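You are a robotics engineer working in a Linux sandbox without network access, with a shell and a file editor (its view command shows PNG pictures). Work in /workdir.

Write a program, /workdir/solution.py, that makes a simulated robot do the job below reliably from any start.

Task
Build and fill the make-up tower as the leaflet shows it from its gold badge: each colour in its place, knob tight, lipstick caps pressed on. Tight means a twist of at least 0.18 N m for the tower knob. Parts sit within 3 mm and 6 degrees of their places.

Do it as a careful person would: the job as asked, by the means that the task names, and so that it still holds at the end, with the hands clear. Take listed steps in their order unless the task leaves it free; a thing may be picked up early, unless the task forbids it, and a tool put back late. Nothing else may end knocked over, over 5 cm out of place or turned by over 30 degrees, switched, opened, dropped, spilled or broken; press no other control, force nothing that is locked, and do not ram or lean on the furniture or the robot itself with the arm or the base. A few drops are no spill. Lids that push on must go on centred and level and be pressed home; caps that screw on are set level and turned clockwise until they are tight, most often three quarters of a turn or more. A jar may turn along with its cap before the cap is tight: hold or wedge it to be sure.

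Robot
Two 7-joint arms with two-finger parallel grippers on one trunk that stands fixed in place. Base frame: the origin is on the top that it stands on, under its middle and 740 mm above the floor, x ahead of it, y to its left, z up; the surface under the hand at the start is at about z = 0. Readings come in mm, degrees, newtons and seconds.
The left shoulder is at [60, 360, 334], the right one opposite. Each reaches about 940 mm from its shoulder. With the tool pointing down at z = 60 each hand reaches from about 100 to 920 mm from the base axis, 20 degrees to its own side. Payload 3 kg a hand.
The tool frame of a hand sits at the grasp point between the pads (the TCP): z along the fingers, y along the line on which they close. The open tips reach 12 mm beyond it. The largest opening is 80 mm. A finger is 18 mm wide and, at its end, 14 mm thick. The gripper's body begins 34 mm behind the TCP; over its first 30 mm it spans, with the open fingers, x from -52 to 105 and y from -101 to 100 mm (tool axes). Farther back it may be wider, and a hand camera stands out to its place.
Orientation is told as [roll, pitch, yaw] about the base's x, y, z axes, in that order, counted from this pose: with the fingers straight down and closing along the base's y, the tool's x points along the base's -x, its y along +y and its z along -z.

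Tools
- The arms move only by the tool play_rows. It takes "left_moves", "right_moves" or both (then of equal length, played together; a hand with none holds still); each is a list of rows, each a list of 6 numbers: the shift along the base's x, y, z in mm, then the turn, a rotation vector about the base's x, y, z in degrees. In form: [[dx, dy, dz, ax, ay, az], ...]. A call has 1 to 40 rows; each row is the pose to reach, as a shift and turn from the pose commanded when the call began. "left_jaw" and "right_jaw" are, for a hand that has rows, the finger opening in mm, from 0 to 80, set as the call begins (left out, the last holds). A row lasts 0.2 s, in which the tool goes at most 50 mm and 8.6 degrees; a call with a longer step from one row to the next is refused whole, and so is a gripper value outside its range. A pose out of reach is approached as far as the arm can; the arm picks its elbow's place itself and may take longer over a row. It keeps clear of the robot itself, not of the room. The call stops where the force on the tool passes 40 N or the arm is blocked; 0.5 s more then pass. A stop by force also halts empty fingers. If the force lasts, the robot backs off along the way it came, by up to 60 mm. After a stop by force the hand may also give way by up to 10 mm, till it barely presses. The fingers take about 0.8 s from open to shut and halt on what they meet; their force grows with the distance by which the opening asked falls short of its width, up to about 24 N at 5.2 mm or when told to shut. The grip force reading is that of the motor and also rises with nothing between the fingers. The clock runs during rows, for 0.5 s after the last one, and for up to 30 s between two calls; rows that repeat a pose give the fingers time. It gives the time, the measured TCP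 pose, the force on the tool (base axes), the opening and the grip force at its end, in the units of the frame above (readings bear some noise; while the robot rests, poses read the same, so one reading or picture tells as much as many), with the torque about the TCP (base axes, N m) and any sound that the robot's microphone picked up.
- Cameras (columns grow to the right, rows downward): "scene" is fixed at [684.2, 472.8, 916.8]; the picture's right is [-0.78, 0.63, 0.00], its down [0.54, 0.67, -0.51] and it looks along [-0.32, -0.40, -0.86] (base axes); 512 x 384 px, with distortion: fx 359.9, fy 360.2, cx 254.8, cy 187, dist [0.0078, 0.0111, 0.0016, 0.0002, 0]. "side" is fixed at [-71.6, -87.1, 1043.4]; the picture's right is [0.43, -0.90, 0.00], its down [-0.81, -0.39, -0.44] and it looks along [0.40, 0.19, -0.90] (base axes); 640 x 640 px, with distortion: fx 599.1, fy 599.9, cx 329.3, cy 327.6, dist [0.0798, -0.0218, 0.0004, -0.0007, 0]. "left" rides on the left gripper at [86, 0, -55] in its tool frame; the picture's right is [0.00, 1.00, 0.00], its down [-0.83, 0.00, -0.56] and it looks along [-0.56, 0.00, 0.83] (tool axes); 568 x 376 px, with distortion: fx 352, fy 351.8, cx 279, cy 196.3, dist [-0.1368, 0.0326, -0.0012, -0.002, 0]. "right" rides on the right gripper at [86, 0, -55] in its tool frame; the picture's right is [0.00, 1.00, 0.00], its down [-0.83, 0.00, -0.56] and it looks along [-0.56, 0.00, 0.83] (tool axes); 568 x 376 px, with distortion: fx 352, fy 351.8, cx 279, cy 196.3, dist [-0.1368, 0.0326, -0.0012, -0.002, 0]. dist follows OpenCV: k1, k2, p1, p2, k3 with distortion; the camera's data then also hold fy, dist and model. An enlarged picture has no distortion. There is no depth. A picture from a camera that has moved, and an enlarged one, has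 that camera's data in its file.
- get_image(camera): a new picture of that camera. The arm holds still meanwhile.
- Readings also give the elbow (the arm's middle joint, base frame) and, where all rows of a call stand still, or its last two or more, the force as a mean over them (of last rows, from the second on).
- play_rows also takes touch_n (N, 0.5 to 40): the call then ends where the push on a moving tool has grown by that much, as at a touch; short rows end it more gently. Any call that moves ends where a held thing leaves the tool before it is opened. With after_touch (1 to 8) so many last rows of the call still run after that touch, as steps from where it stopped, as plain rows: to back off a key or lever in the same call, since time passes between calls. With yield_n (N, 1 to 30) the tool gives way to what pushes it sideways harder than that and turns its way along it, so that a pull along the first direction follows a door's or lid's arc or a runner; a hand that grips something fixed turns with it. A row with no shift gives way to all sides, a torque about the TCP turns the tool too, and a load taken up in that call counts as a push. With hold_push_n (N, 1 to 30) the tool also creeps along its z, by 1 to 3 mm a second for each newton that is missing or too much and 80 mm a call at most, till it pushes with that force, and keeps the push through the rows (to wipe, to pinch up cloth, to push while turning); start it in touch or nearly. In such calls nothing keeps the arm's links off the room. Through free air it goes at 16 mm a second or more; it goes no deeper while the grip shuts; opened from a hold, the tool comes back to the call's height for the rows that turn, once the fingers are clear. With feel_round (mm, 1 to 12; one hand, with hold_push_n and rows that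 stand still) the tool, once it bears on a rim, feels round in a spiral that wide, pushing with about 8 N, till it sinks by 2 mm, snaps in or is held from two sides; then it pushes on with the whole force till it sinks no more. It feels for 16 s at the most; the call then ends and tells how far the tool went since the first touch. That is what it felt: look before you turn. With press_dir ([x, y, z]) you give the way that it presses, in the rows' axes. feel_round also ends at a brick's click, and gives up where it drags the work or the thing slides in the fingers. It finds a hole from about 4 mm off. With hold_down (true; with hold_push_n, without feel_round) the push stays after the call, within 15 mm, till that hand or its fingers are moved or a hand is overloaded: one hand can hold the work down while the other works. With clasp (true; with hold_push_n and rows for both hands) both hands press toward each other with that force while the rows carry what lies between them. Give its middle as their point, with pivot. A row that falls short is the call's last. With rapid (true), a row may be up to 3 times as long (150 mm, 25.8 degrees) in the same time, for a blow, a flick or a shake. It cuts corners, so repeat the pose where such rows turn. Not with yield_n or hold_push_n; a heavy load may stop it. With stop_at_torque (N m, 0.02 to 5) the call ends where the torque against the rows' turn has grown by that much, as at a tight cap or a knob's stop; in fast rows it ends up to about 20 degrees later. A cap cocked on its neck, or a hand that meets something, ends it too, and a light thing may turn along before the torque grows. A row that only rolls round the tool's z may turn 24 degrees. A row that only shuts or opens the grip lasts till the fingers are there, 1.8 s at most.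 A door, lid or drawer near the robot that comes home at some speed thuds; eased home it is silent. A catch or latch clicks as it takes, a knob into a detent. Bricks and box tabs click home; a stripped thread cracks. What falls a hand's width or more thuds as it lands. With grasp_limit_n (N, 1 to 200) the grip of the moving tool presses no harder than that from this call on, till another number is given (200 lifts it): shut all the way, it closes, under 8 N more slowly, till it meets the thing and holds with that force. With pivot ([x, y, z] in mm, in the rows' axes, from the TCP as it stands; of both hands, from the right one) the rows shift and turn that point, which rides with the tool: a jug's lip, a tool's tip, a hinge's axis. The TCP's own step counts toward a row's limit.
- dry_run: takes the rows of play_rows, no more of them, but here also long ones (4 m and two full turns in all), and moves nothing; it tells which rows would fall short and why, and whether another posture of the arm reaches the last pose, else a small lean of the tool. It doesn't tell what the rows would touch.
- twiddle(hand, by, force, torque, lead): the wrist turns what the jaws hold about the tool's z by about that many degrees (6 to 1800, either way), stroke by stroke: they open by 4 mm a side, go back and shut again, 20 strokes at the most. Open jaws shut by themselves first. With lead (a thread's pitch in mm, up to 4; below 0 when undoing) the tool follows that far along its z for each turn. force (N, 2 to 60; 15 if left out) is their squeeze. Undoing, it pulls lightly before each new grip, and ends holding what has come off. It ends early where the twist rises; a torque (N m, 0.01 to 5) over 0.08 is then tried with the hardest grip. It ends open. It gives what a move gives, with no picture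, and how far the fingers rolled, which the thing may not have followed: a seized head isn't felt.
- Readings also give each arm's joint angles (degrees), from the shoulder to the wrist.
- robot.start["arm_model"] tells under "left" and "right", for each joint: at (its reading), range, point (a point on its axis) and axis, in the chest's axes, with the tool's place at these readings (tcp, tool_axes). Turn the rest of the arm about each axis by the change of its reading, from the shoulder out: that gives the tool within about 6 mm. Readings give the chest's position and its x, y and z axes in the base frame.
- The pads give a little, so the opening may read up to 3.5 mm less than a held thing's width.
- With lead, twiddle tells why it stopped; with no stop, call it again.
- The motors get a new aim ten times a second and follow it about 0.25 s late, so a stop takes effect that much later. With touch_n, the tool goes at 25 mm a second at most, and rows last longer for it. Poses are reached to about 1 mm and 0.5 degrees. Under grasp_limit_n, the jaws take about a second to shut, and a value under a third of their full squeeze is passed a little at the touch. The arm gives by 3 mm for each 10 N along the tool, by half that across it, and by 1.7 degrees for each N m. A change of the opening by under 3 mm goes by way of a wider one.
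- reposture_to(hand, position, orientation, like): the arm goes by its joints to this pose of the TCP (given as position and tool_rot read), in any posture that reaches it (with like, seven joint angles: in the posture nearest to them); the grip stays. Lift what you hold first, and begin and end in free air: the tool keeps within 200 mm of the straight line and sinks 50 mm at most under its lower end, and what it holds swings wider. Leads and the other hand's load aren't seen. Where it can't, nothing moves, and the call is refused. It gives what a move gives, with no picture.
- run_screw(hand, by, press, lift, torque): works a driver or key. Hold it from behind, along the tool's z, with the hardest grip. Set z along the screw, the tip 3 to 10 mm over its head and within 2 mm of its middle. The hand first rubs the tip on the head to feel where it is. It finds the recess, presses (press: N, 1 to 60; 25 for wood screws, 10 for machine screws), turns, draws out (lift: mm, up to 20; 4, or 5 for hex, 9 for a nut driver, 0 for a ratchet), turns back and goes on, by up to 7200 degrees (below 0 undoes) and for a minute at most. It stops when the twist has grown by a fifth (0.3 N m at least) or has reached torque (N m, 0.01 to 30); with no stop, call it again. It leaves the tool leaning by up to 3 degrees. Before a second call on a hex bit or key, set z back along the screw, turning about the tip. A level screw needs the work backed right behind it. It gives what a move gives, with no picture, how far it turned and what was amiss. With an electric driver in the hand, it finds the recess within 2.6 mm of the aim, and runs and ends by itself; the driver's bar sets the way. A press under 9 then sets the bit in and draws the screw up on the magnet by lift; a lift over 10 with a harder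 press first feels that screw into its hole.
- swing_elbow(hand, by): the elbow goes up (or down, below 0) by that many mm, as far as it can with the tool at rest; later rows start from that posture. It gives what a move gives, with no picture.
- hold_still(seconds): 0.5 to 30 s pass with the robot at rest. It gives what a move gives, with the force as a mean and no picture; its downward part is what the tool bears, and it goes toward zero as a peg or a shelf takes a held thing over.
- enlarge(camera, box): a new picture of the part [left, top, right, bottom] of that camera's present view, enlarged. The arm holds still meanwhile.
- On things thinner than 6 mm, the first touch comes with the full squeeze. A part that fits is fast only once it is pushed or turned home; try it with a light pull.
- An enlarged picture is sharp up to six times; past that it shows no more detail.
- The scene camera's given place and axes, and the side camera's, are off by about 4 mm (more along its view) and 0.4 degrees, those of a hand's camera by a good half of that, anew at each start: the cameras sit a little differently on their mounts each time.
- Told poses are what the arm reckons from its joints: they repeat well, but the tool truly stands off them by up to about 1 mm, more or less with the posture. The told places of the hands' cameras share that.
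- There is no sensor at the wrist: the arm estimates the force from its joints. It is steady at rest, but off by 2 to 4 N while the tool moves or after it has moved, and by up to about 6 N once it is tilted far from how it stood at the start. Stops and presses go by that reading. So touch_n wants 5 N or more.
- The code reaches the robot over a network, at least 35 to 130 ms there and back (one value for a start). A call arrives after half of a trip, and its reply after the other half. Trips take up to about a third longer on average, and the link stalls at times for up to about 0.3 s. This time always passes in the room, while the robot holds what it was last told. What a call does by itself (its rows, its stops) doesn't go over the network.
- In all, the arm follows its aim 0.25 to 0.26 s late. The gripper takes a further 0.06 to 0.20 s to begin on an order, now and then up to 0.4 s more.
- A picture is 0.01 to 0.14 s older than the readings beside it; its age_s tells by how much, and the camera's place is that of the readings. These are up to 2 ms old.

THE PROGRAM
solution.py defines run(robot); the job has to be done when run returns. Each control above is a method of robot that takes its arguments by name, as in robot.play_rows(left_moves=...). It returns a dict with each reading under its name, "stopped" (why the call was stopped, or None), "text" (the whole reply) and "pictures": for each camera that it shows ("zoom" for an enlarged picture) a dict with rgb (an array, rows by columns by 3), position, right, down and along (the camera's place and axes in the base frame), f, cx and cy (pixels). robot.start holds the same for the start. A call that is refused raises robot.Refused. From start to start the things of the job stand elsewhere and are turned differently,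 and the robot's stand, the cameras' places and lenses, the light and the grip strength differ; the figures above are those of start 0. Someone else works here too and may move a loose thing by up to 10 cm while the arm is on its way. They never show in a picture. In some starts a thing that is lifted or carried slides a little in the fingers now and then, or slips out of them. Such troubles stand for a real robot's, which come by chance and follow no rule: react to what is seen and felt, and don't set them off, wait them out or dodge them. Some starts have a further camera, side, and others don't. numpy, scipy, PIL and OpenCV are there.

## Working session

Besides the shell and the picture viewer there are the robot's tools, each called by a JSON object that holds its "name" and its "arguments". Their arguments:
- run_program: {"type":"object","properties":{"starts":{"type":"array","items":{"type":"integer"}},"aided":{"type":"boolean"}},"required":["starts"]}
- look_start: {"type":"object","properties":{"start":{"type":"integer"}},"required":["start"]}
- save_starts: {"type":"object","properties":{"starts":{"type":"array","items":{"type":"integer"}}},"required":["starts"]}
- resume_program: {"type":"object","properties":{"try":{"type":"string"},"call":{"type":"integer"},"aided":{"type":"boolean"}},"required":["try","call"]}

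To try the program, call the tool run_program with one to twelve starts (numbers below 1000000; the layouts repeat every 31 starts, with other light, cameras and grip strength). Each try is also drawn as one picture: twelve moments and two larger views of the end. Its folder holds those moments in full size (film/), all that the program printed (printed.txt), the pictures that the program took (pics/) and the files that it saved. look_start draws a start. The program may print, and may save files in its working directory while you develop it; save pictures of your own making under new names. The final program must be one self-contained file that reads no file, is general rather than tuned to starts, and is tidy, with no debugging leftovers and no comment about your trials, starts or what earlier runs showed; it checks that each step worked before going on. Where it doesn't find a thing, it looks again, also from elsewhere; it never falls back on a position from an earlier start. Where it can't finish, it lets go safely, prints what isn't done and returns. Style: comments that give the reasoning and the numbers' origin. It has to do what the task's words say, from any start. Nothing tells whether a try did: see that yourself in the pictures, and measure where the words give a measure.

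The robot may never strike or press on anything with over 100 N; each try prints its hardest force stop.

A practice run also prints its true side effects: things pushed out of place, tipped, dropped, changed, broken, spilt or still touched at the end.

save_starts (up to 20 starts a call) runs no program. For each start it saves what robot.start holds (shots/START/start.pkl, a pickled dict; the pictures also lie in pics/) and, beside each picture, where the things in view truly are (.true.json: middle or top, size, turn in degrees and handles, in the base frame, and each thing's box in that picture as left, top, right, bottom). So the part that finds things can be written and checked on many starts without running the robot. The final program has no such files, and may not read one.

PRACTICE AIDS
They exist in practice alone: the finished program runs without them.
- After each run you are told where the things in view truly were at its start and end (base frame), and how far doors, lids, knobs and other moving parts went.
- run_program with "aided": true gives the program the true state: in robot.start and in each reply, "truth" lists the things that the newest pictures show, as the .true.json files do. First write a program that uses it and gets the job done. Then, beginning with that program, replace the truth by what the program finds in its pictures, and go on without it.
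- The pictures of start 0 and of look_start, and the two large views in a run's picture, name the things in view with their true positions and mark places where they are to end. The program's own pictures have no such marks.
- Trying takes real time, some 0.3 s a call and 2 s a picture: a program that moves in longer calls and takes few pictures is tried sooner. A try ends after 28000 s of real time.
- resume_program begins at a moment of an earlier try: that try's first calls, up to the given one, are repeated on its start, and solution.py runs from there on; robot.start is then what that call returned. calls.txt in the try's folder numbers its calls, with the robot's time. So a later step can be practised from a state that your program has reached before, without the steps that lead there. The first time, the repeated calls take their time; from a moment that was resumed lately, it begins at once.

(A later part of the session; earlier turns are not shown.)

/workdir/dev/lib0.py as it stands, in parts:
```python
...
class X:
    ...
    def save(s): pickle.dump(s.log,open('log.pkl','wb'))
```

View /tmp/v.png

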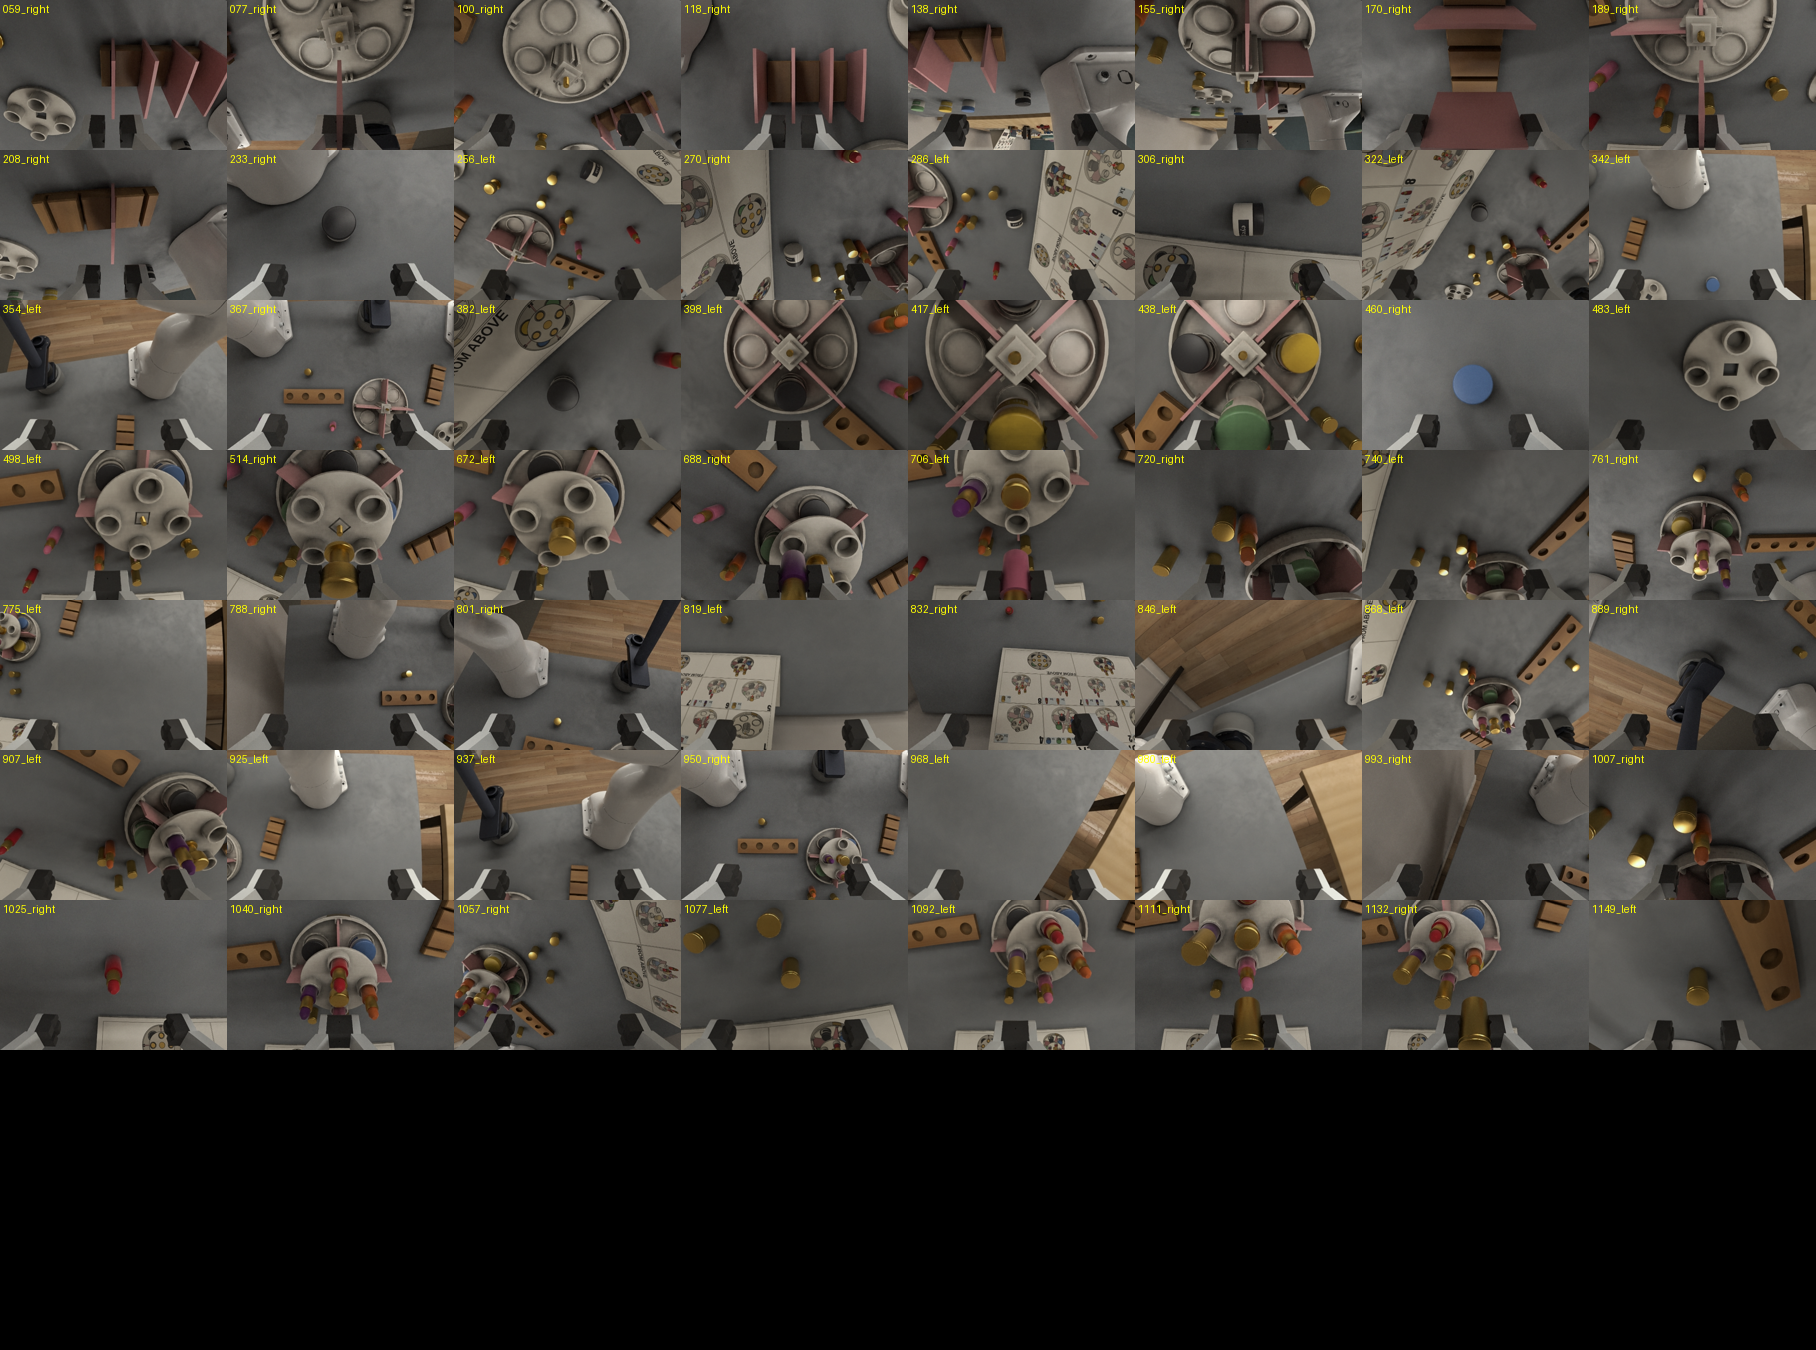

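```bash
cd /workdir; python3 - <<'E'
from PIL import Image, ImageDraw
import glob,json,numpy as np
fs=sorted(glob.glob('runs/035_start124/pics/*.png'),key=lambda f:int(f.split('/')[-1].split('_')[0]))[4:]
sel=[f for f in fs if 714<=int(f.split('/')[-1].split('_')[0])<=770]
W=Image.new('RGB',(454*4,300*4))
for i,n in enumerate(sel[:16]):
    im=Image.open(n).convert('RGB').resize((454,300)); ImageDraw.Draw(im).text((3,3),n.split('/')[-1][:-4],fill='yellow'); W.paste(im,(454*(i%4),300*(i//4)))
W.save('/tmp/v.png')
for f in fs:
    k=int(f.split('/')[-1].split('_')[0])
    if 714<=k<=1012:
        d=json.load(open(f[:-3]+'json')); p=np.array(d['position']); a=np.array(d['along']); h=a[:2]/np.linalg.norm(a[:2])
        print(k,np.round(p).astype(int).tolist(),np.round(p[:2]+(190 if p[2]<330 else 285)*h).astype(int).tolist(),end=' | ')
E
sed -n '/^def match/,/^def tumble/p' src/c_vision.py
```

```text
718 [422, -134, 165] [370, 48] | 720 [420, -135, 137] [370, 48] | 729 [491, -217, 320] [394, -53] | 733 [232, -148, 320] [396, -51] | 737 [560, 42, 321] [396, -53] | 740 [491, -216, 226] [395, -52] | 744 [232, -147, 226] [397, -52] | 750 [172, 26, 337] [-74, -118] | 756 [-75, 168, 338] [-77, -117] | 761 [481, 17, 260] [291, 16] | 765 [101, 17, 260] [291, 16] | 768 [291, -174, 260] [291, 16] | 772 [238, 420, 451] [-47, 423] | 775 [439, 349, 480] [191, 209] | 778 [399, 29, 480] [684, 25] | 781 [228, 109, 451] [-57, 117] | 784 [248, 170, 430] [-33, 218] | 788 [240, -420, 450] [-45, -422] | 791 [440, -349, 479] [642, -551] | 795 [400, -30, 479] [685, -29] | 798 [231, -110, 449] [-54, -105] | 801 [250, -170, 430] [-31, -217] | 806 [-186, 704, 226] [4, 704] | 811 [194, 705, 226] [5, 704] | 816 [419, 520, 430] [663, 667] | 819 [479, 200, 430] [764, 200] | 822 [329, 59, 400] [599, -31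] | 825 [199, 130, 381] [-48, -11] | 828 [258, 560, 400] [-9, 660] | 832 [480, -200, 430] [765, -202] | 835 [330, -60, 400] [604, -140] | 838 [200, -129, 380] [-47, 13] | 841 [260, -560, 400] [-6, -663] | 846 [-242, 172, 225] [-77, 77] | 851 [-219, -170, 337] [-76, 77] | 858 [441, -126, 165] [346, 38] | 860 [440, -127, 137] [344, 37] | 868 [490, -218, 320] [395, -53] | 872 [231, -148, 320] [396, -53] | 876 [560, 42, 319] [395, -53] | 882 [-235, -148, 225] [-71, -53] | 889 [176, 91, 336] [-71, -53] | 895 [588, -135, 226] [423, -41] | 899 [260, -135, 225] [424, -39] | 903 [490, -217, 225] [396, -52] | 907 [232, -147, 224] [396, -53] | 914 [480, 16, 260] [290, 15] | 918 [102, 15, 260] [292, 16] | 921 [291, -174, 260] [292, 16] | 925 [238, 420, 450] [-47, 425] | 928 [438, 350, 481] [681, 499] | 931 [398, 30, 481] [683, 34] | 934 [229, 110, 450] [-56, 96] | 937 [249, 171, 431] [-32, 218] | 941 [240, -420, 450] [-45, -412] | 944 [440, -350, 479] [684, -496] | 947 [401, -30, 480] [686, -29] | 950 [230, -110, 450] [-55, -124] | 953 [250, -170, 431] [-31, -219] | 957 [-199, 704, 225] [-9, 704] | 963 [181, 706, 226] [-9, 705] | 968 [419, 521, 430] [665, 665] | 971 [479, 199, 430] [764, 202] | 974 [329, 60, 400] [559, 228] | 977 [199, 130, 380] [-48, -13] | 980 [258, 560, 400] [-9, 658] | 984 [481, -200, 429] [766, -198] | 987 [331, -60, 400] [413, 213] | 990 [201, -129, 379] [-47, 12] | 993 [260, -560, 399] [-8, -656] | 997 [428, -444, 224] [333, -608] | 1000 [333, -419, 225] [333, -609] | 1005 [460, -113, 166] [323, 19] | 1007 [458, -112, 137] [322, 21] | def match(pictures, shape, pose, others=(), paint=None):
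    """From 0 to 1, how well the two best pictures show the shape there; None if none can tell."""
    scores = []
    for outline in outlines(pictures, shape, pose, others):
        score = outline.agreement(pose[None], 0.6)[0] / (outline.weights.sum() + 2)
        if paint:
            colour = outline.painted(pose, paint)
            score *= min(1, 1.6 * colour.mean()) if len(colour) > 5 else 0.5
        scores.append(score)
    return np.mean(sorted(scores)[-2:]) if scores else None


def disc(radius, step):
    line = np.arange(-(radius // step), radius // step + 1) * step
    return np.array([(x, y, 0) for x in line for y in line if np.hypot(x, y) <= radius])


def search(pictures, shape, poses, shifts, others, step):
    """Of the poses, each tried with all the shifts, which lie a step apart, the one that fits best."""
    best, best_score = poses[0], -np.inf
    for pose in poses:
        trials = np.tile(pose, (len(shifts), 1, 1))
        trials[:, :3, 3] += carried(turn(z=heading(pose)), shifts)
        seen = outlines(pictures, shape, pose, others)
        if seen:
            scores = sum(o.agreement(trials, 0.7 * step) for o in seen) / sum(o.weights.sum() + 5 for o in seen)
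            if scores.max() > best_score:
                best, best_score = trials[scores.argmax()], scores.max()
    return best


def settle(pictures, shape, poses, radius, others, step=1.5, spread=ON_TABLE):
    """A search and a fit. Long edges outweigh short ones till they are matched, so it is done twice."""
    for _ in range(1 if all(solid.round for solid in shape) else 2):
        pose = search(pictures, shape, poses, disc(radius, step), others, step)
        poses = [fit(pictures, shape, pose, others, spread, reaches=(1.4 * step, 1.2, 0.7))[0]]
    return poses[0]


def tumble(pictures, shape, place, middle, others):
```

View /tmp/v.png

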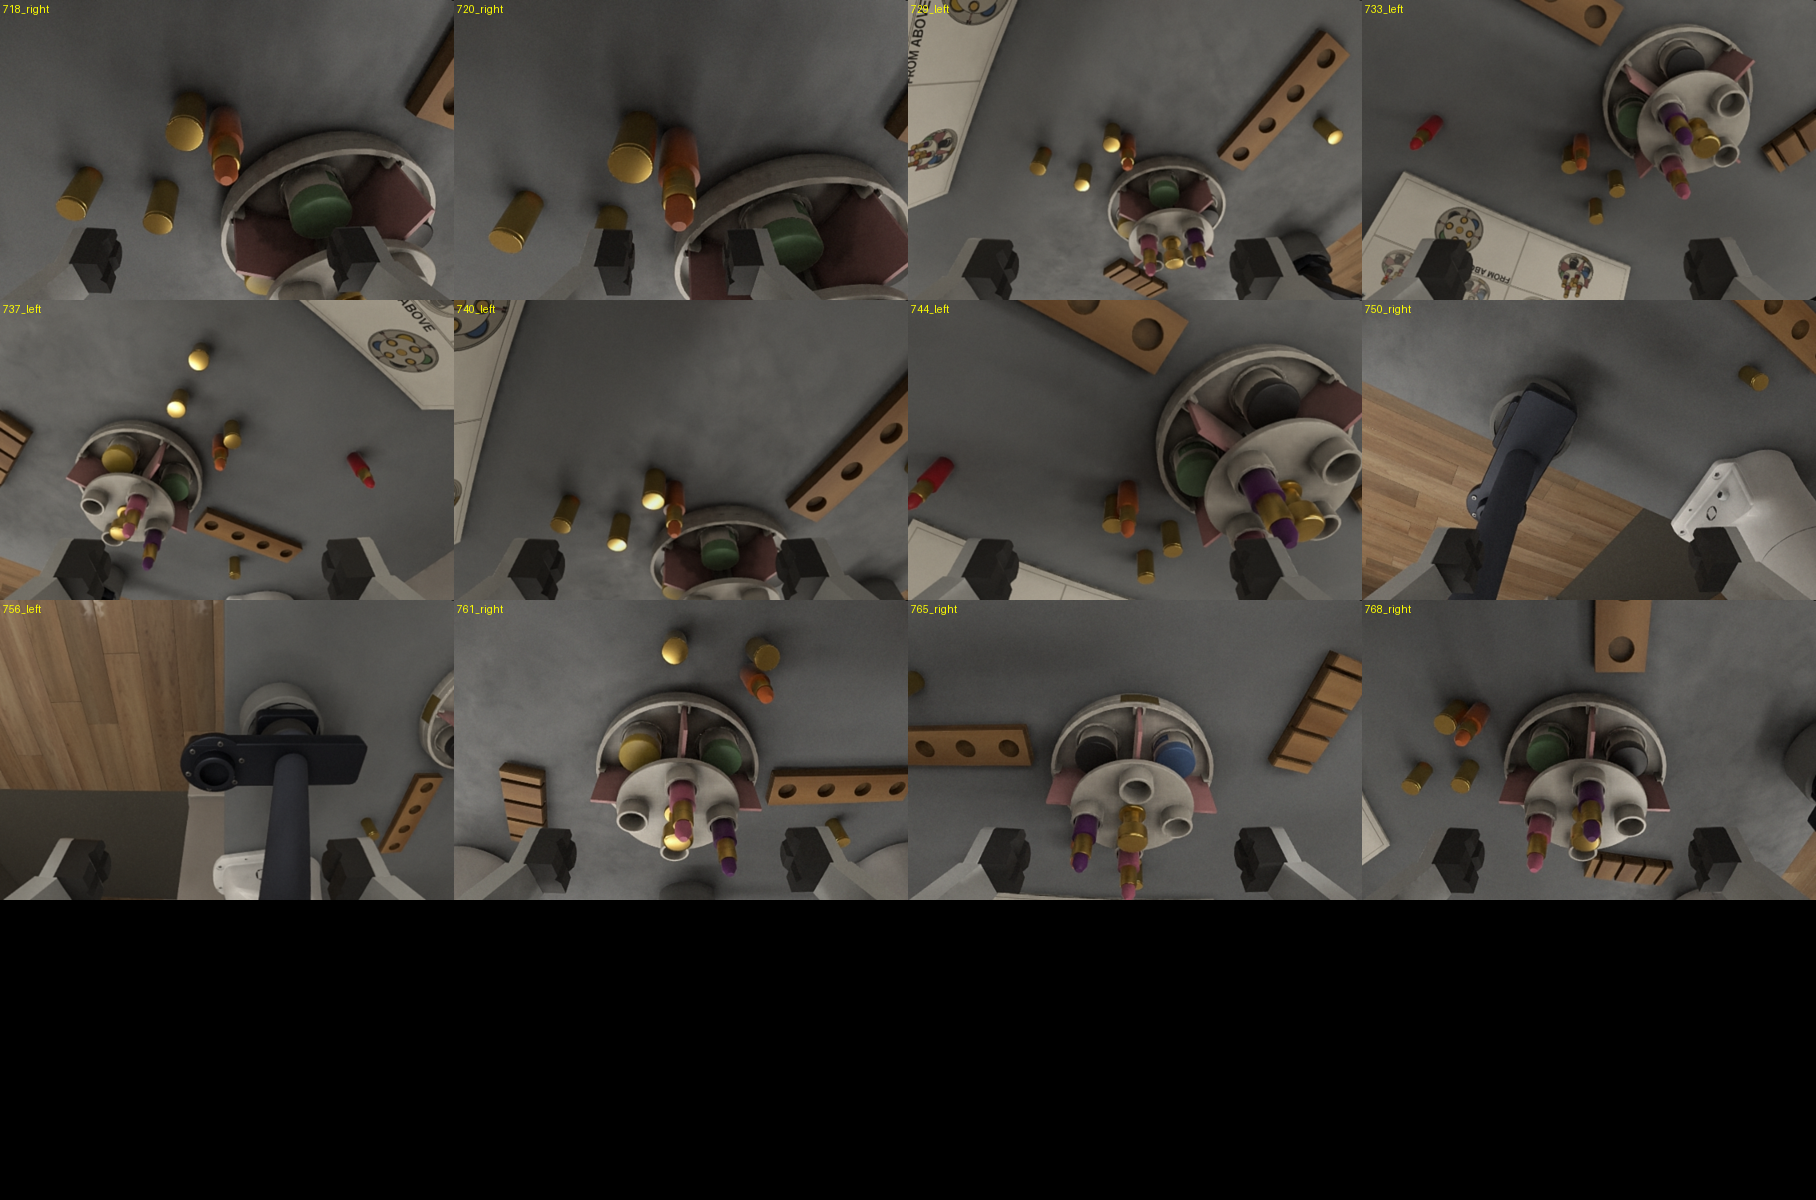

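```bash
cd /workdir; ls; wc -l src/*.py; ls tries 2>/dev/null | tail -20
```

```text
dev
pics
runs
shots
solution.py
src
start0
   195 src/a_base.py
    65 src/b_parts.py
   440 src/c_vision.py
   146 src/d_arm.py
   187 src/e_rig.py
   450 src/f_scene.py
   578 src/g_job.py
  2061 total
```

```bash
cd /workdir; cat src/g_job.py
```

```text
# ---------------------------------------------------------------- building the tower

def grip(height, lean, x=0.0, yaw=0.0):
    """The tool pose that has the middle of the pads at this height of a thing."""
    return tool_pose((x, 0, height), yaw, lean) @ shift(z=-PAD)


def round_grips(standing, lying, length=None, leans=()):
    """The grips on a round thing, at these heights, when it stands, lies or is on its head.

    A slanted grip turns a fallen thing up. Near the table the hand may lean by 35 degrees toward its camera
    and by 60 away from it. An upright grip, also one from end to end, gets a thing out of a tight spot.
    """
    def shallow(height, leans):
        return [grip(height, lean, 3.5 * np.sign(lean)) for lean in leans]

    by_ends = [shift(z=length / 2) @ turn(x=side) @ grip(3.5, 0) for side in (90, -90)] if length else []
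    return ([grip(standing, lean) for lean in (*LEANS, *leans)],
            [*shallow(lying, (56, 62, 70, -35, -45, -55)), *shallow(lying - 8, (90, -90)), *shallow(8, (90, -90)),
             *by_ends],
            shallow(7, (146, -122)) if length else [])


def by_edges(height, yaw, lean):
    """A grip on a fin that lies flat, with the lower edges of the fingertips just off the table."""
    return (shift(z=height) @ turn(x=-90) @ tool_pose((0, 0, -0.9), yaw, lean) @ shift(9 * np.sign(lean), 0, -12))


def any_of(plans):
    """The first of these that is a plan, or None."""
    return next(filter(None, plans), None)


def turns(count):
    return np.array([turn(z=360 * k / count) for k in range(count)])


SLIDE = 18.0  # a thing that slides further than this is out of the pads
LEANS = (0, 15, -15, 30, -30, 45, -45, 60)
FLAT_GRIPS = [*[by_edges(46, -90 * np.sign(lean), lean) for lean in (45, -18, -24, -30)],
              by_edges(27.5, 90, 0), by_edges(27.5, 0, 0)]
# The grips on a thing for each way to rest, its widths between the pads along its axes, the turns that leave
# it the same, how far over its seat it first meets the tower, and below which height it is past every rim.
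# A part that has slid down in the fingers stops that much higher.
Handling = namedtuple("Handling", "grips widths places entry inside")
HANDLING = {
    "fin": Handling(([grip(40, lean, 0, yaw) for yaw in (0, 90) for lean in LEANS], FLAT_GRIPS, []), (68, 3, 55),
                    np.r_[turns(2), turns(2) @ on_its_head(55)[0]], 54, SLIDE),
    # Held by a socket and sticking out sideways, the tray leaves half of the camera's view free.
    "tray": Handling(([grip(16 + 0.1 * abs(lean), lean, SOCKET, yaw) for lean in LEANS for yaw in (90, 270)], [], []),
                     (27.8, 27.8), turns(4), 20, 16),
    "knob": Handling(round_grips(27, 27, 36), (26, 26, 36), turns(24), 10, 3),
    "cap": Handling(round_grips(23, 25, 37), (20.6, 20.6, 37), turns(24), 30, 14),
    **{colour: Handling(round_grips(29, 27, 33, (22, -22)), (39.2, 39.2, 33), turns(24), 5, SLIDE) for colour in POTS},
    **{colour: Handling(round_grips(27, 29), (20, 20), turns(24), 16, 12) for colour in LIPSTICKS},
}


def width_in(kind, held_by):
    """The width of a thing between the pads. The tower's post is held over its corners."""
    return 36.8 if kind == "base" else HANDLING[kind].widths[np.abs(held_by[:3, 1]).argmax()]


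# The tower is moved by its post, gripped between the fins: just off the table, or over all that stands on it.
POST_GRIPS = np.array([grip(60, lean, 0, yaw) for lean in (0, 15, -15, 30) for yaw in (45, 135, 225, 315)])
SKIM, OVER_ALL = 8.0, 72.0
MIDDLE = np.array([390.0, 0.0])  # of the space that both hands reach well

# One way to be at a thing: `place` is the turn of the thing that the grip counts from, `way` the way out.
Visit = namedtuple("Visit", "cost hand grip way opening place")
Plan = namedtuple("Plan", "cost thing start end")
UP = np.array([0.0, 0.0, 1.0])
TOUCH = 7.0  # N; the force reading wanders by up to 4 N while the arm moves
HOME = 2.0  # a part that is felt within this height of its place is in it
TIGHT = 0.18  # N m


class Job(Scene):

    # ------------------------------------------------------------ choosing grips

    def visits(self, hand, thing, pose, grips, picking):
        """For each grip, the best way to be at the thing, which has this pose, or None."""
        places = HANDLING[thing.kind].places
        margins = (14, 8, 5) if thing.root() is self.base else (14, 8)  # by so much the fingers open wider than it is
        # A thing that leans is drawn out along its own axis.
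        up, best = pose[:3, 2] * np.sign(pose[2, 2]) if abs(pose[2, 2]) > 0.85 else UP, []
        for held_by in grips:
            tools, found = pose @ places @ held_by, None
            for margin, slanted in itertools.product(margins, (False, True)) if picking else ((4, False),):
                ways = -tools[:, :3, 2] if slanted else np.tile(up, (len(tools), 1))
                # From straight above, a steeply leaning hand would have the thing behind its own fingers.
                sensible = ways[:, 2] < 0.99 if slanted else tools[:, 2, 0] < 0.6 + (not picking)
                sensible &= (ways[:, 2] > 0.45) & (tools[:, 2, 2] < -0.2)
                sensible &= np.abs(tools[:, 2, 1]) < 0.1 + np.linalg.norm(up[:2])  # the pads stay level, if it does
                if not sensible.any() or found and found.cost < 3:
                    continue
                opening, costs = min(width_in(thing.kind, held_by) + margin, 80), np.full(len(tools), np.inf)
                costs[sensible] = self.costs(hand, tools[sensible], ways[sensible], opening, thing)
                costs += 0.3 * slanted + picking * (14 - margin) / 6
                costs += Rotation.from_matrix(tools[:, :3, :3] @ DOWN[:3, :3]).magnitude() / 9
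                if (cost := costs.min()) < (found.cost if found else np.inf):
                    found = Visit(cost, hand, held_by, ways[costs.argmin()], opening, places[costs.argmin()])
            best.append(found)
        return best

    def visit_with_load(self, hand, pose):
        return self.visits(hand, hand.load, pose, [inverse(hand.held)], False)[0]

    def plan(self, things, place):
        """The best way to take one of the things to the place in one grip, or None."""
        plans = []
        for hand, thing in itertools.product(self.hands, things):
            grips = HANDLING[thing.kind].grips[round(slant(thing.pose) / 90)]
            ends = [end for end in self.visits(hand, thing, place, grips, False) if end]
            for start, end in zip(self.visits(hand, thing, thing.pose, [end.grip for end in ends], True), ends):
                if start:
                    plans.append(Plan(start.cost + end.cost + slant(start.grip @ DOWN) / 15, thing, start, end))
        return min(plans, key=lambda plan: plan.cost, default=None)

    def spots(self, thing):
        """Free places to put a thing: standing, and lying in four directions. Both hands reach the middle."""
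        points = np.array([(x, y, 10) for x in range(200, 560, 20) for y in range(-400, 401, 20)], float)
        room, poses = clearance(points[:, None], np.zeros(1), self.others(thing), 150), []
        for k in np.argsort(np.linalg.norm(points[:, :2] - MIDDLE, axis=1) / 8 - room):
            if room[k] > 70 and len(poses) < 8 and all(apart(pose, shift(*points[k])) > 110 for pose in poses):
                poses.append(shift(*points[k, :2]))
        sides = FALLEN.get(thing.kind, [[]])[0][::11][:4] if self.has_fallen(thing) else []
        lying = [pose @ side for pose in poses[:4] for side in sides]
        if thing.kind == "fin":  # on its 3 mm edge it topples easily, so the rack's free grooves come first
            grooves = [rack.pose @ groove for rack in self.all("fin rack") for groove in GROOVES
                       if all(apart(rack.pose @ groove, fin.pose) > 17 for fin in self.all("fin") if fin.on)]
            poses = grooves + [pose @ turn(z=90 * k) for pose in poses[:4] for k in (0, 1)]
        return poses + lying

    def has_fallen(self, thing):
        """Whether a thing lies or is on its head, or was so when the hand took it."""
        held = [hand.held for hand in self.hands if hand.load is thing]
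        return slant(held[0] @ DOWN) > 33 if held else slant(thing.pose) > 45

    def stops(self, thing, place):
        """Yields spots from which a thing can be taken to the place, and then those that lead to such a spot."""
        near, far = [], []
        for spot in self.spots(thing):
            if self.plan([Thing(thing.kind, spot)], place):
                near.append(spot)
                yield spot
            else:
                far.append(spot)
        for spot in far:
            if lies(spot) and any(self.plan([Thing(thing.kind, spot)], goal) for goal in near[:4]):
                yield spot

    # ------------------------------------------------------------ taking, holding and letting go

    def fetch(self, seat):
        """Picks up a thing for the seat, or else one that is in its way, and tells with which hand."""
        def place():
            return anchor.pose @ seat.offset

        def directly():
            # Under the tray the post can't be gripped, so by then the knob has to be in a hand's reach.
            return (seat.kind != "tray" or self.stroke()) and self.plan(things, place())

        def by_a_spot():
            return any_of(self.plan(things, spot) for spot in self.stops(things[0], place()))

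        def by_clearing():
            if not things[0].on and self.examine(things[0]) < GOOD:
                return None
            gaps = {thing: apart(thing.pose, things[0].pose) for thing in self.things
                    if thing.kind in HANDLING and not thing.on and thing not in things}
            return any_of(self.plan([thing], spot) for thing in sorted(gaps, key=gaps.get) if gaps[thing] < 130
                         for spot in self.spots(thing) if apart(spot, things[0].pose) > 130)

        anchor, = self.all(seat.anchor)
        while not (things := [thing for thing in self.all(seat.kind) if not thing.seated]):
            self.look_for(seat.kind)
        things = [thing for thing in things if apart(thing.pose, place()) < 15] or things  # that one is in the way
        for planner, lift in ((directly, SKIM), (by_a_spot, SKIM), (directly, OVER_ALL), (by_a_spot, OVER_ALL),
                              (by_clearing, 0)):
            if plan := planner() or lift and anchor is self.base and self.move_tower(planner, lift) and planner():
                break
        else:
            self.refused.clear()
            raise Lost(things[0], "can't be gripped")  # what seems out of reach may be a look-alike
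        _, thing, start, end = plan
        note("plan", planner.__name__, seat.kind, start.hand.name, thing.pose, slant(start.grip @ DOWN), start.cost, end.cost, start.opening, start.way)
        if planner is directly:
            tool = place() @ end.place @ end.grip
            self.way_to(end.hand, shift(z=HOVER) @ tool, [tool])
        hand = start.hand
        self.grasp(thing, start)
        # The pads have put it in their middle.
        held = inverse(hand.aim) @ thing.pose @ start.place
        held[1, 3] -= (held @ start.grip)[1, 3]
        hand.load, hand.held, thing.on = thing, held, None
        hand.line(shift(*HOVER * start.way) @ hand.aim, step=20)
        return hand

    def grasp(self, thing, visit):
        """Comes down to the thing with two more looks at it, and shuts the fingers on it."""
        hand, width = visit.hand, width_in(thing.kind, visit.grip)

        def tool(height=0.0):
            return shift(*height * visit.way) @ thing.pose @ visit.place @ visit.grip

        # A fin shows little edge-on, so the first look at it is from beside.
        self.go(hand, tool(HOVER) @ shift(y=35 * (width < 5)), [tool(HOVER / 2), tool()])
        pictures, leaning = [hand.look()], slant(thing.pose)
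        self.confirm(thing, pictures, 12)
        if abs(slant(thing.pose) - leaning) > 3:
            raise OutOfReach("it leans")  # so the grip is chosen anew
        hand.line(tool(52), jaw=visit.opening)
        pictures.append(hand.look())
        self.confirm(thing, pictures, 2)
        touched = hand.line(tool(), step=5, touch_n=TOUCH + 1)
        if not touched:
            hand.jaws(0, grasp_limit_n=200)
        note("grasp", touched, hand.width, difference(tool(), hand.pose), hand.force)
        # The pads give, so that the opening reads up to 3.5 less than the width.
        if touched or not max(EMPTY, width - 3.5) < hand.width < width + 1.5:
            self.refused.append((hand, tool()))  # if it is there after all, another grip may do better
            hand.jaws(visit.opening)
            hand.line(tool(HOVER), step=15)
            raise Lost(thing)

    def let_go(self, hand, opening):
        hand.jaws(opening)
        hand.line(shift(z=HOVER) @ hand.aim, step=15)

    def release(self, hand):
        """Lets go of the load. A light thing may cling to a pad, so the fingers open wide and then feel for it."""
        thing, hand.load = hand.load, None
        way = np.array([shift(z=z) @ hand.aim for z in (0, 10, 22, 36, 55)])
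        openings = np.minimum(width_in(thing.kind, inverse(hand.held)) + np.array([20, 14, 10, 7, 4]), 80)
        self.let_go(hand, next((o for o in openings if self.gaps(way, o, thing).min() > 2.5), openings[-1]))
        hand.jaws(0, grasp_limit_n=200)
        note("released", hand.width)
        if hand.width > EMPTY:
            hand.load = thing
            raise Trouble(f"the {NAMES.get(thing.kind, thing.kind)} clings to the fingers")
        return thing

    def put_in_rack(self, hand, pose, visit):
        """Tells whether a fin went into this groove. It has 1 mm to spare a side, so it is tried to both sides too."""
        rack, = self.all("fin rack")
        groove = inverse(rack.pose) @ pose
        for across in (0, 1.6, -1.6):
            if self.insert(hand, rack, groove @ shift(y=across), visit) is not None:
                fin = self.release(hand)
                fin.pose, fin.on, fin.tries = rack.pose @ groove, rack, 0
                return True
        return False

    def set_aside(self, hand, place=None):
        """Puts the load down, at a spot from where it can be taken to the place anew."""
        for pose in itertools.chain(() if place is None else self.stops(hand.load, place), self.spots(hand.load)):
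            if not (visit := self.visit_with_load(hand, pose)):
                continue
            if hand.load.kind != "fin" or pose[2, 3] < 3:
                break
            with suppress(OutOfReach):
                if hand.load.tries < 9 and self.put_in_rack(hand, pose, visit):
                    return
        else:
            raise Trouble("there is no room to put it down")
        pose = pose @ visit.place
        self.go(hand, shift(z=HOVER) @ pose @ visit.grip, [pose @ visit.grip])
        hand.line(shift(z=30) @ pose @ visit.grip)
        hand.line(shift(z=-3) @ pose @ visit.grip, step=3, touch_n=TOUCH)
< truncated lines 274-294 >
...the tower by its post to a better place and turns it, if `serves` then finds a plan."""
        base, start, options = self.base, self.base.pose, []
        if (way := self.better_place(lift)) is None:
            return False
        for angle in (0, 45, -45, 90, -90, 135, -135):
            path = [shift(z=lift) @ nudged(start, share * np.r_[way, 0, 0, angle]) for share in np.linspace(0, 1, 5)]
            path = np.array([start, *path, shift(z=-lift) @ path[-1]])
            costs = np.zeros((2, len(POST_GRIPS)))
            for pose in path:
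                self.move(base, pose)
                costs += [self.costs(hand, pose @ POST_GRIPS, np.tile(UP, (len(POST_GRIPS), 1)), 44, base)
                          for hand in self.hands]
            plan = np.isfinite(costs).any() and serves()
            self.move(base, start)
            for (h, k), cost in np.ndenumerate(costs):
                arm, tools = self.hands[h].arm, path @ POST_GRIPS[k]
                if plan and cost < np.inf and np.abs(np.diff(arm.solve(tools, arm.seeds(tools))[0][:, 6])).max() < 90:
                    cost = cost / len(path) + plan.cost + abs(angle) / 60 + slant(POST_GRIPS[k] @ DOWN) / 15
                    options.append((cost, self.hands[h], POST_GRIPS[k], tools))
        if not options:
            return False
        cost, hand, held_by, tools = min(options, key=lambda option: option[0])
        note("TOWER", hand.name, cost, lift, start, tools[-1] @ inverse(held_by), slant(held_by @ DOWN))
        self.way_to(hand, shift(z=HOVER) @ tools[0], paced(tools))
        self.grasp(base, Visit(cost, hand, held_by, UP, 46, np.eye(4)))
        hand.line(shift(z=lift) @ hand.aim, *tools[2:-1], step=15)
        # However it may have slid in the fingers, it comes to stand level on the table.
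        pose = upright(hand.aim @ inverse(held_by))
        self.move(base, shift(z=-pose[2, 3]) @ pose)
        hand.line(shift(z=-1) @ base.pose @ held_by, step=3, touch_n=TOUCH + 3)
        self.let_go(hand, 46)
        note("moved", base.pose)
        self.confirm(base, [hand.look()], 12)
        return True

    def orient(self, pictures):
        """Tells whether the badge is found. It may face where no camera gets to, so if not, the base is turned."""
        def turned():
            return abs(difference(before, self.base.pose)[5]) > 80 and Plan(0, self.base, None, None)

        if self.find_badge(pictures):
            return True
        before = self.base.pose
        pictures.clear()
        if not self.move_tower(turned, SKIM) and not self.move_tower(turned, OVER_ALL):
            raise Trouble("the badge wasn't found")
        return False

    # ------------------------------------------------------------ fitting

    def insert(self, hand, anchor, offset, visit):
        """Lowers the load into its seat. Tells how high over it the hand stopped, or None if it didn't go in."""
        kind, handling = hand.load.kind, HANDLING[hand.load.kind]
        if anchor.kind == "fin rack":  # its grooves are 12 deep
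            handling = handling._replace(entry=12, inside=9)

        def tool(height, out=0.0):
            return anchor.pose @ offset @ shift(out, 0, height) @ visit.place @ inverse(hand.held)

        # A fin has 1 mm to spare at each end. It passes the post's top a little outward, and then leans
        # on the post to pass the rim, which it meets 12 over its seat.
        stages = [(handling.entry + 3, 0)]
        if kind == "fin" and anchor is self.base:
            stages = [(57, 2.5), (34, 2.5), (31, -1), (8, -0.7)]
        self.go(hand, tool(handling.entry + 50), [tool(0)])
        hand.load.tries += 1
        pictures = [hand.look()]
        self.confirm(anchor, pictures, 12)
        hand.line(tool(handling.entry + 22, stages[0][1]))
        pictures.append(hand.look())
        self.confirm(anchor, pictures, 2)
        hand.line(*[tool(*stage) for stage in stages], tool(-2.5), step=3, touch_n=TOUCH)
        note("down", difference(tool(0), hand.pose), hand.force)
        if (height := hand.pose[2, 3] - tool(0)[2, 3]) < handling.inside:
            return height
        hand.line(shift(z=handling.entry + 25) @ hand.aim, step=8)
        return None

    def press_home(self, hand, thing):
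        """Presses on a thing from above with the fingertips, and tells how far its top is over its height."""
        tips = carried(hand.aim, [(x, 0, 12) for x in (-9, 0, 9)])
        # An upright hand presses with the middle of its tips, a leaning one with their lower edge.
        tip = tips[tips[:, 2].argmin() if slant(hand.aim @ DOWN) > 5 else 1]
        down = shift(*np.r_[thing.pose[:2, 3], max(map(top, thing.solids()))] - tip) @ hand.aim
        hand.line(shift(z=SLIDE + 8) @ down, jaw=50 * (thing.kind == "tray"))  # on two sockets, lest it tip
        hand.line(shift(z=-6) @ down, step=3, touch_n=TOUCH + 4)  # a cap snaps on at about 5 N
        height = hand.pose[2, 3] - down[2, 3]
        note("pressed", thing.kind, height)
        hand.line(shift(z=45) @ down, step=15)
        return height

    def shown(self, thing, picture):
        """Whether the picture shows the thing in its seat."""
        if thing.kind != "tray":
            self.confirm(thing.on, [picture], 12)
        pose, score = self.locate(thing, [picture], 2, 3)
        return score > 0.6 * SOUGHT[thing.kind].least and apart(pose, thing.pose) < 3

    def check(self, hand, thing, height):
        """Whether a thing that was let go so high over its seat is in it. What isn't there at all is lost."""
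        pictures = [hand.look()]
        if thing.kind in LIPSTICKS or thing.kind == "knob":  # one is soft, the other stands loose
            pictures = itertools.chain(pictures, itertools.islice(self.views_round(thing.pose, 260), 3))
            height = 0 if any(self.shown(thing, picture) for picture in pictures) else -np.inf
        elif not self.shown(thing, pictures[0]) or height > HOME or thing.kind in ("cap", *POTS):
            height = self.press_home(hand, thing)
        if height < -HOME:
            raise Lost(thing)
        if height > HOME:
            thing.pose, thing.seated = shift(z=height) @ thing.pose, False
        return thing.seated

    def check_fallen_in(self, thing, anchor, offset):
        """A thing that has slipped out of the fingers into its own seat is checked like one that was put there."""
        place, grips = anchor.pose @ offset, HANDLING[thing.kind].grips[0]
        visits = [visit for hand in self.hands for visit in self.visits(hand, thing, place, grips, False) if visit]
        if visit := min(visits, key=lambda visit: visit.cost, default=None):
            self.go(visit.hand, shift(z=HOVER) @ place @ visit.place @ visit.grip, [place @ visit.place @ visit.grip])
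            visit.hand.jaws(0, grasp_limit_n=200)
            thing.pose, thing.on, thing.seated = anchor.pose @ offset, anchor, True
        note("FALLEN IN", thing.kind)
        thing.tries += 1
        return thing.seated and self.check(visit.hand, thing, SLIDE)

    def install(self, seat):
        """Fills the seat, unless an earlier attempt did, and tells whether the part is in it."""
        anchor, = self.all(seat.anchor)
        handling, hand = HANDLING[seat.kind], next((hand for hand in self.hands if hand.load), None)
        for thing in self.all(seat.kind):
            errors = np.abs([difference(anchor.pose @ seat.offset, pose) for pose in thing.pose @ handling.places])
            if (errors < (4, 4, handling.inside, 10, 10, 10)).all(1).any():
                if thing.seated or not (hand or thing.tries):
                    return thing.seated or self.check_fallen_in(thing, anchor, seat.offset)
        hand = hand or self.fetch(seat)
        if hand.load.kind != seat.kind:
            self.set_aside(hand)
            return False
        while hand.load.tries < 2 and (visit := self.visit_with_load(hand, anchor.pose @ seat.offset)):
            if (height := self.insert(hand, anchor, seat.offset, visit)) is not None:
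                thing = self.release(hand)
                thing.pose, thing.on, thing.seated = anchor.pose @ seat.offset, anchor, True
                return self.check(hand, thing, height)
        note("ASIDE")
        thing, tried = hand.load, hand.load.tries
        self.set_aside(hand, anchor.pose @ seat.offset)
        if tried and thing.kind == "cap":
            self.find_mouth(thing)
        return False

    # ------------------------------------------------------------ tightening the knob

    def at_knob(self, yaw, height=0.0):
        """The tool pose on the knob's head. The fingertips are then 6 over the tray's sockets."""
        return shift(*self.base.pose[:3, 3]) @ tool_pose((0, 0, 110 + height), yaw)

    def stroke(self):
        """The hand, and the yaws from and to which it can turn the knob clockwise in one grip; or None."""
        yaws, best = np.arange(360, -361, -15), (74, None)
        tools = np.array([self.at_knob(yaw) for yaw in yaws])
        for hand in self.hands:
            free = self.costs(hand, tools, np.tile(UP, (len(tools), 1)), 38, *self.all("knob")) < 6
            rolls = hand.arm.solve(tools, hand.arm.seeds(tools))[0][:, 6]
            first = 0
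            for k, yaw in enumerate(yaws):
                if not free[k] or not free[k - 1] or abs(rolls[k] - rolls[k - 1]) > 90:
                    first = k
                elif best[0] < yaws[first] - yaw <= 270:
                    best = yaws[first] - yaw, (hand, yaws[first], yaw)
        return best[1]

    def turn_knob(self, hand, yaws, step, **options):
        """Turns from yaw to yaw while pressing down. Tells the last yaw, if the pads slipped, and the mean torque.

        The table alone holds the tower against hardly more than the twist that is asked for, so the hand
        presses on it with some 11 N. Pads that slip round the knob also sink down on it.
        """
        def tool(yaw):  # the hand follows the thread's pitch of 1 mm
            return self.at_knob(yaw, (yaw - yaws[0]) / 360 - depth)

        for depth in (1.2, 2, 2.7, 3.5):  # the arm gives by 3 mm for 10 N, but by far less when it is folded
            hand.press([tool(yaws[0])])
            if hand.force[2] > 10.5:
                break
        if hand.force[2] > 16:  # under such a push the pads would creep
            depth *= 11 / hand.force[2]
            hand.press([tool(yaws[0])])
        give, torques = hand.pose[2, 3] - hand.aim[2, 3], []
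        for start, end in zip(yaws, yaws[1:]):
            stopped = hand.press([tool(yaw) for yaw in spaced(start, end, step)], **options)
            slipped = bool(stopped) or hand.pose[2, 3] - hand.aim[2, 3] < 0.72 * give
            torques.append(hand.torque[2])
            note("turned", yaws[0] - end, stopped and stopped[30:60], give, hand.pose[2, 3] - hand.aim[2, 3], hand.force[2], hand.torque[2], None)
            if stopped or slipped and options:
                break
        return end + (heading(hand.aim @ DOWN) - end + 20) % 360 - 20, slipped, np.mean(torques[len(torques) // 4:])

    def tighten(self, knob):
        """Turns the knob stroke by stroke till the pads slip, which they do at 0.3 to 0.5 N m.

        A slow turn with a new grip then has to make them slip again, and to show the twist that is asked for.
        """
        if not (stroke := self.stroke()):
            raise Trouble("no hand can turn the knob")
        hand, first, last = stroke
        note("stroke", hand.name, first, last)
        self.go(hand, self.at_knob(first, 60), [self.at_knob(yaw) for yaw in spaced(first, last, 8)])
        pictures = [hand.look()]
        self.confirm(knob.on, pictures, 12)
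        hand.line(self.at_knob(first, 30), jaw=38)
        self.confirm(knob.on, pictures + [hand.look()], 2)
        missed = hand.line(self.at_knob(first), step=5, touch_n=TOUCH + 1)
        turned, slipped, tight = 0, False, False
        while not tight and turned < 9 * 360:  # it takes a little over six turns
            idle = hand.steady_torque()[2] if slipped else None  # the reading has an offset
            if not missed:
                hand.jaws(0)
            if missed or not 22.5 < hand.width < 27.5:
                self.let_go(hand, 38)
                raise Lost(knob)
            if slipped:
                yaw, slipped, twist = self.turn_knob(hand, spaced(first, first - 42, 6), 2)
                tight = slipped and twist - idle > 1.1 * TIGHT
                note("twist", twist - idle, slipped)
            else:
                yaw, slipped, _ = self.turn_knob(hand, spaced(first, last, 90), 12, stop_at_torque=0.25)
            turned += max(first - yaw, 200 * slipped)
            hand.play([self.at_knob(yaw)], 38)
            if not tight:
                hand.play([self.at_knob(angle) for angle in spaced(yaw, first, 22)])
        hand.line(shift(z=45) @ hand.aim, step=15)
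        knob.pose = knob.on.pose @ shift(z=6)
        self.confirm(knob.on, [hand.look()], 12)
        if not tight:
            raise Trouble("the knob doesn't get tight")
        return True

    # ------------------------------------------------------------ the whole job

    def persist(self, step, *arguments):
        """Repeats a step till it has worked. A refused way costs no motion, so it counts for little."""
        patience, lost, reason = 12.0, None, "it doesn't go in"
        while patience > 0:
            try:
                if lost:
                    lost, thing = None, lost
                    self.find_again(thing)
                if step(*arguments):
                    return
                patience -= 1
            except self.setbacks as trouble:
                note("TROUBLE", repr(trouble))
                patience -= 0.2 if isinstance(trouble, OutOfReach) else 1
                lost, reason = getattr(trouble, "thing", None), str(trouble)
        raise Trouble(reason)

    def build(self, steps):
        """Works through the steps, and takes each off the list when it is done."""
        if not self.base:
            self.persist(self.orient, self.survey())
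        while steps:
            self.persist(self.install, steps[0])
            if steps[0].kind == "knob":
                self.persist(self.tighten, *self.all("knob"))
            steps.pop(0)
            note("DONE", len(STEPS) - len(steps))

    def withdraw(self):
        for hand in self.hands:
            with suppress(*self.setbacks):
                if hand.load:
                    self.set_aside(hand)
            with suppress(*self.setbacks):
                self.park(hand)


def run(robot):
    job, steps = Job(robot), list(STEPS)
    try:
        job.build(steps)
    except job.setbacks as trouble:
        print(f"Stopped: {trouble}. Not done:", ", ".join(NAMES.get(seat.kind, seat.kind) for seat in steps))
    else:
        print("The tower is built and filled.")
    finally:
        job.withdraw()
```

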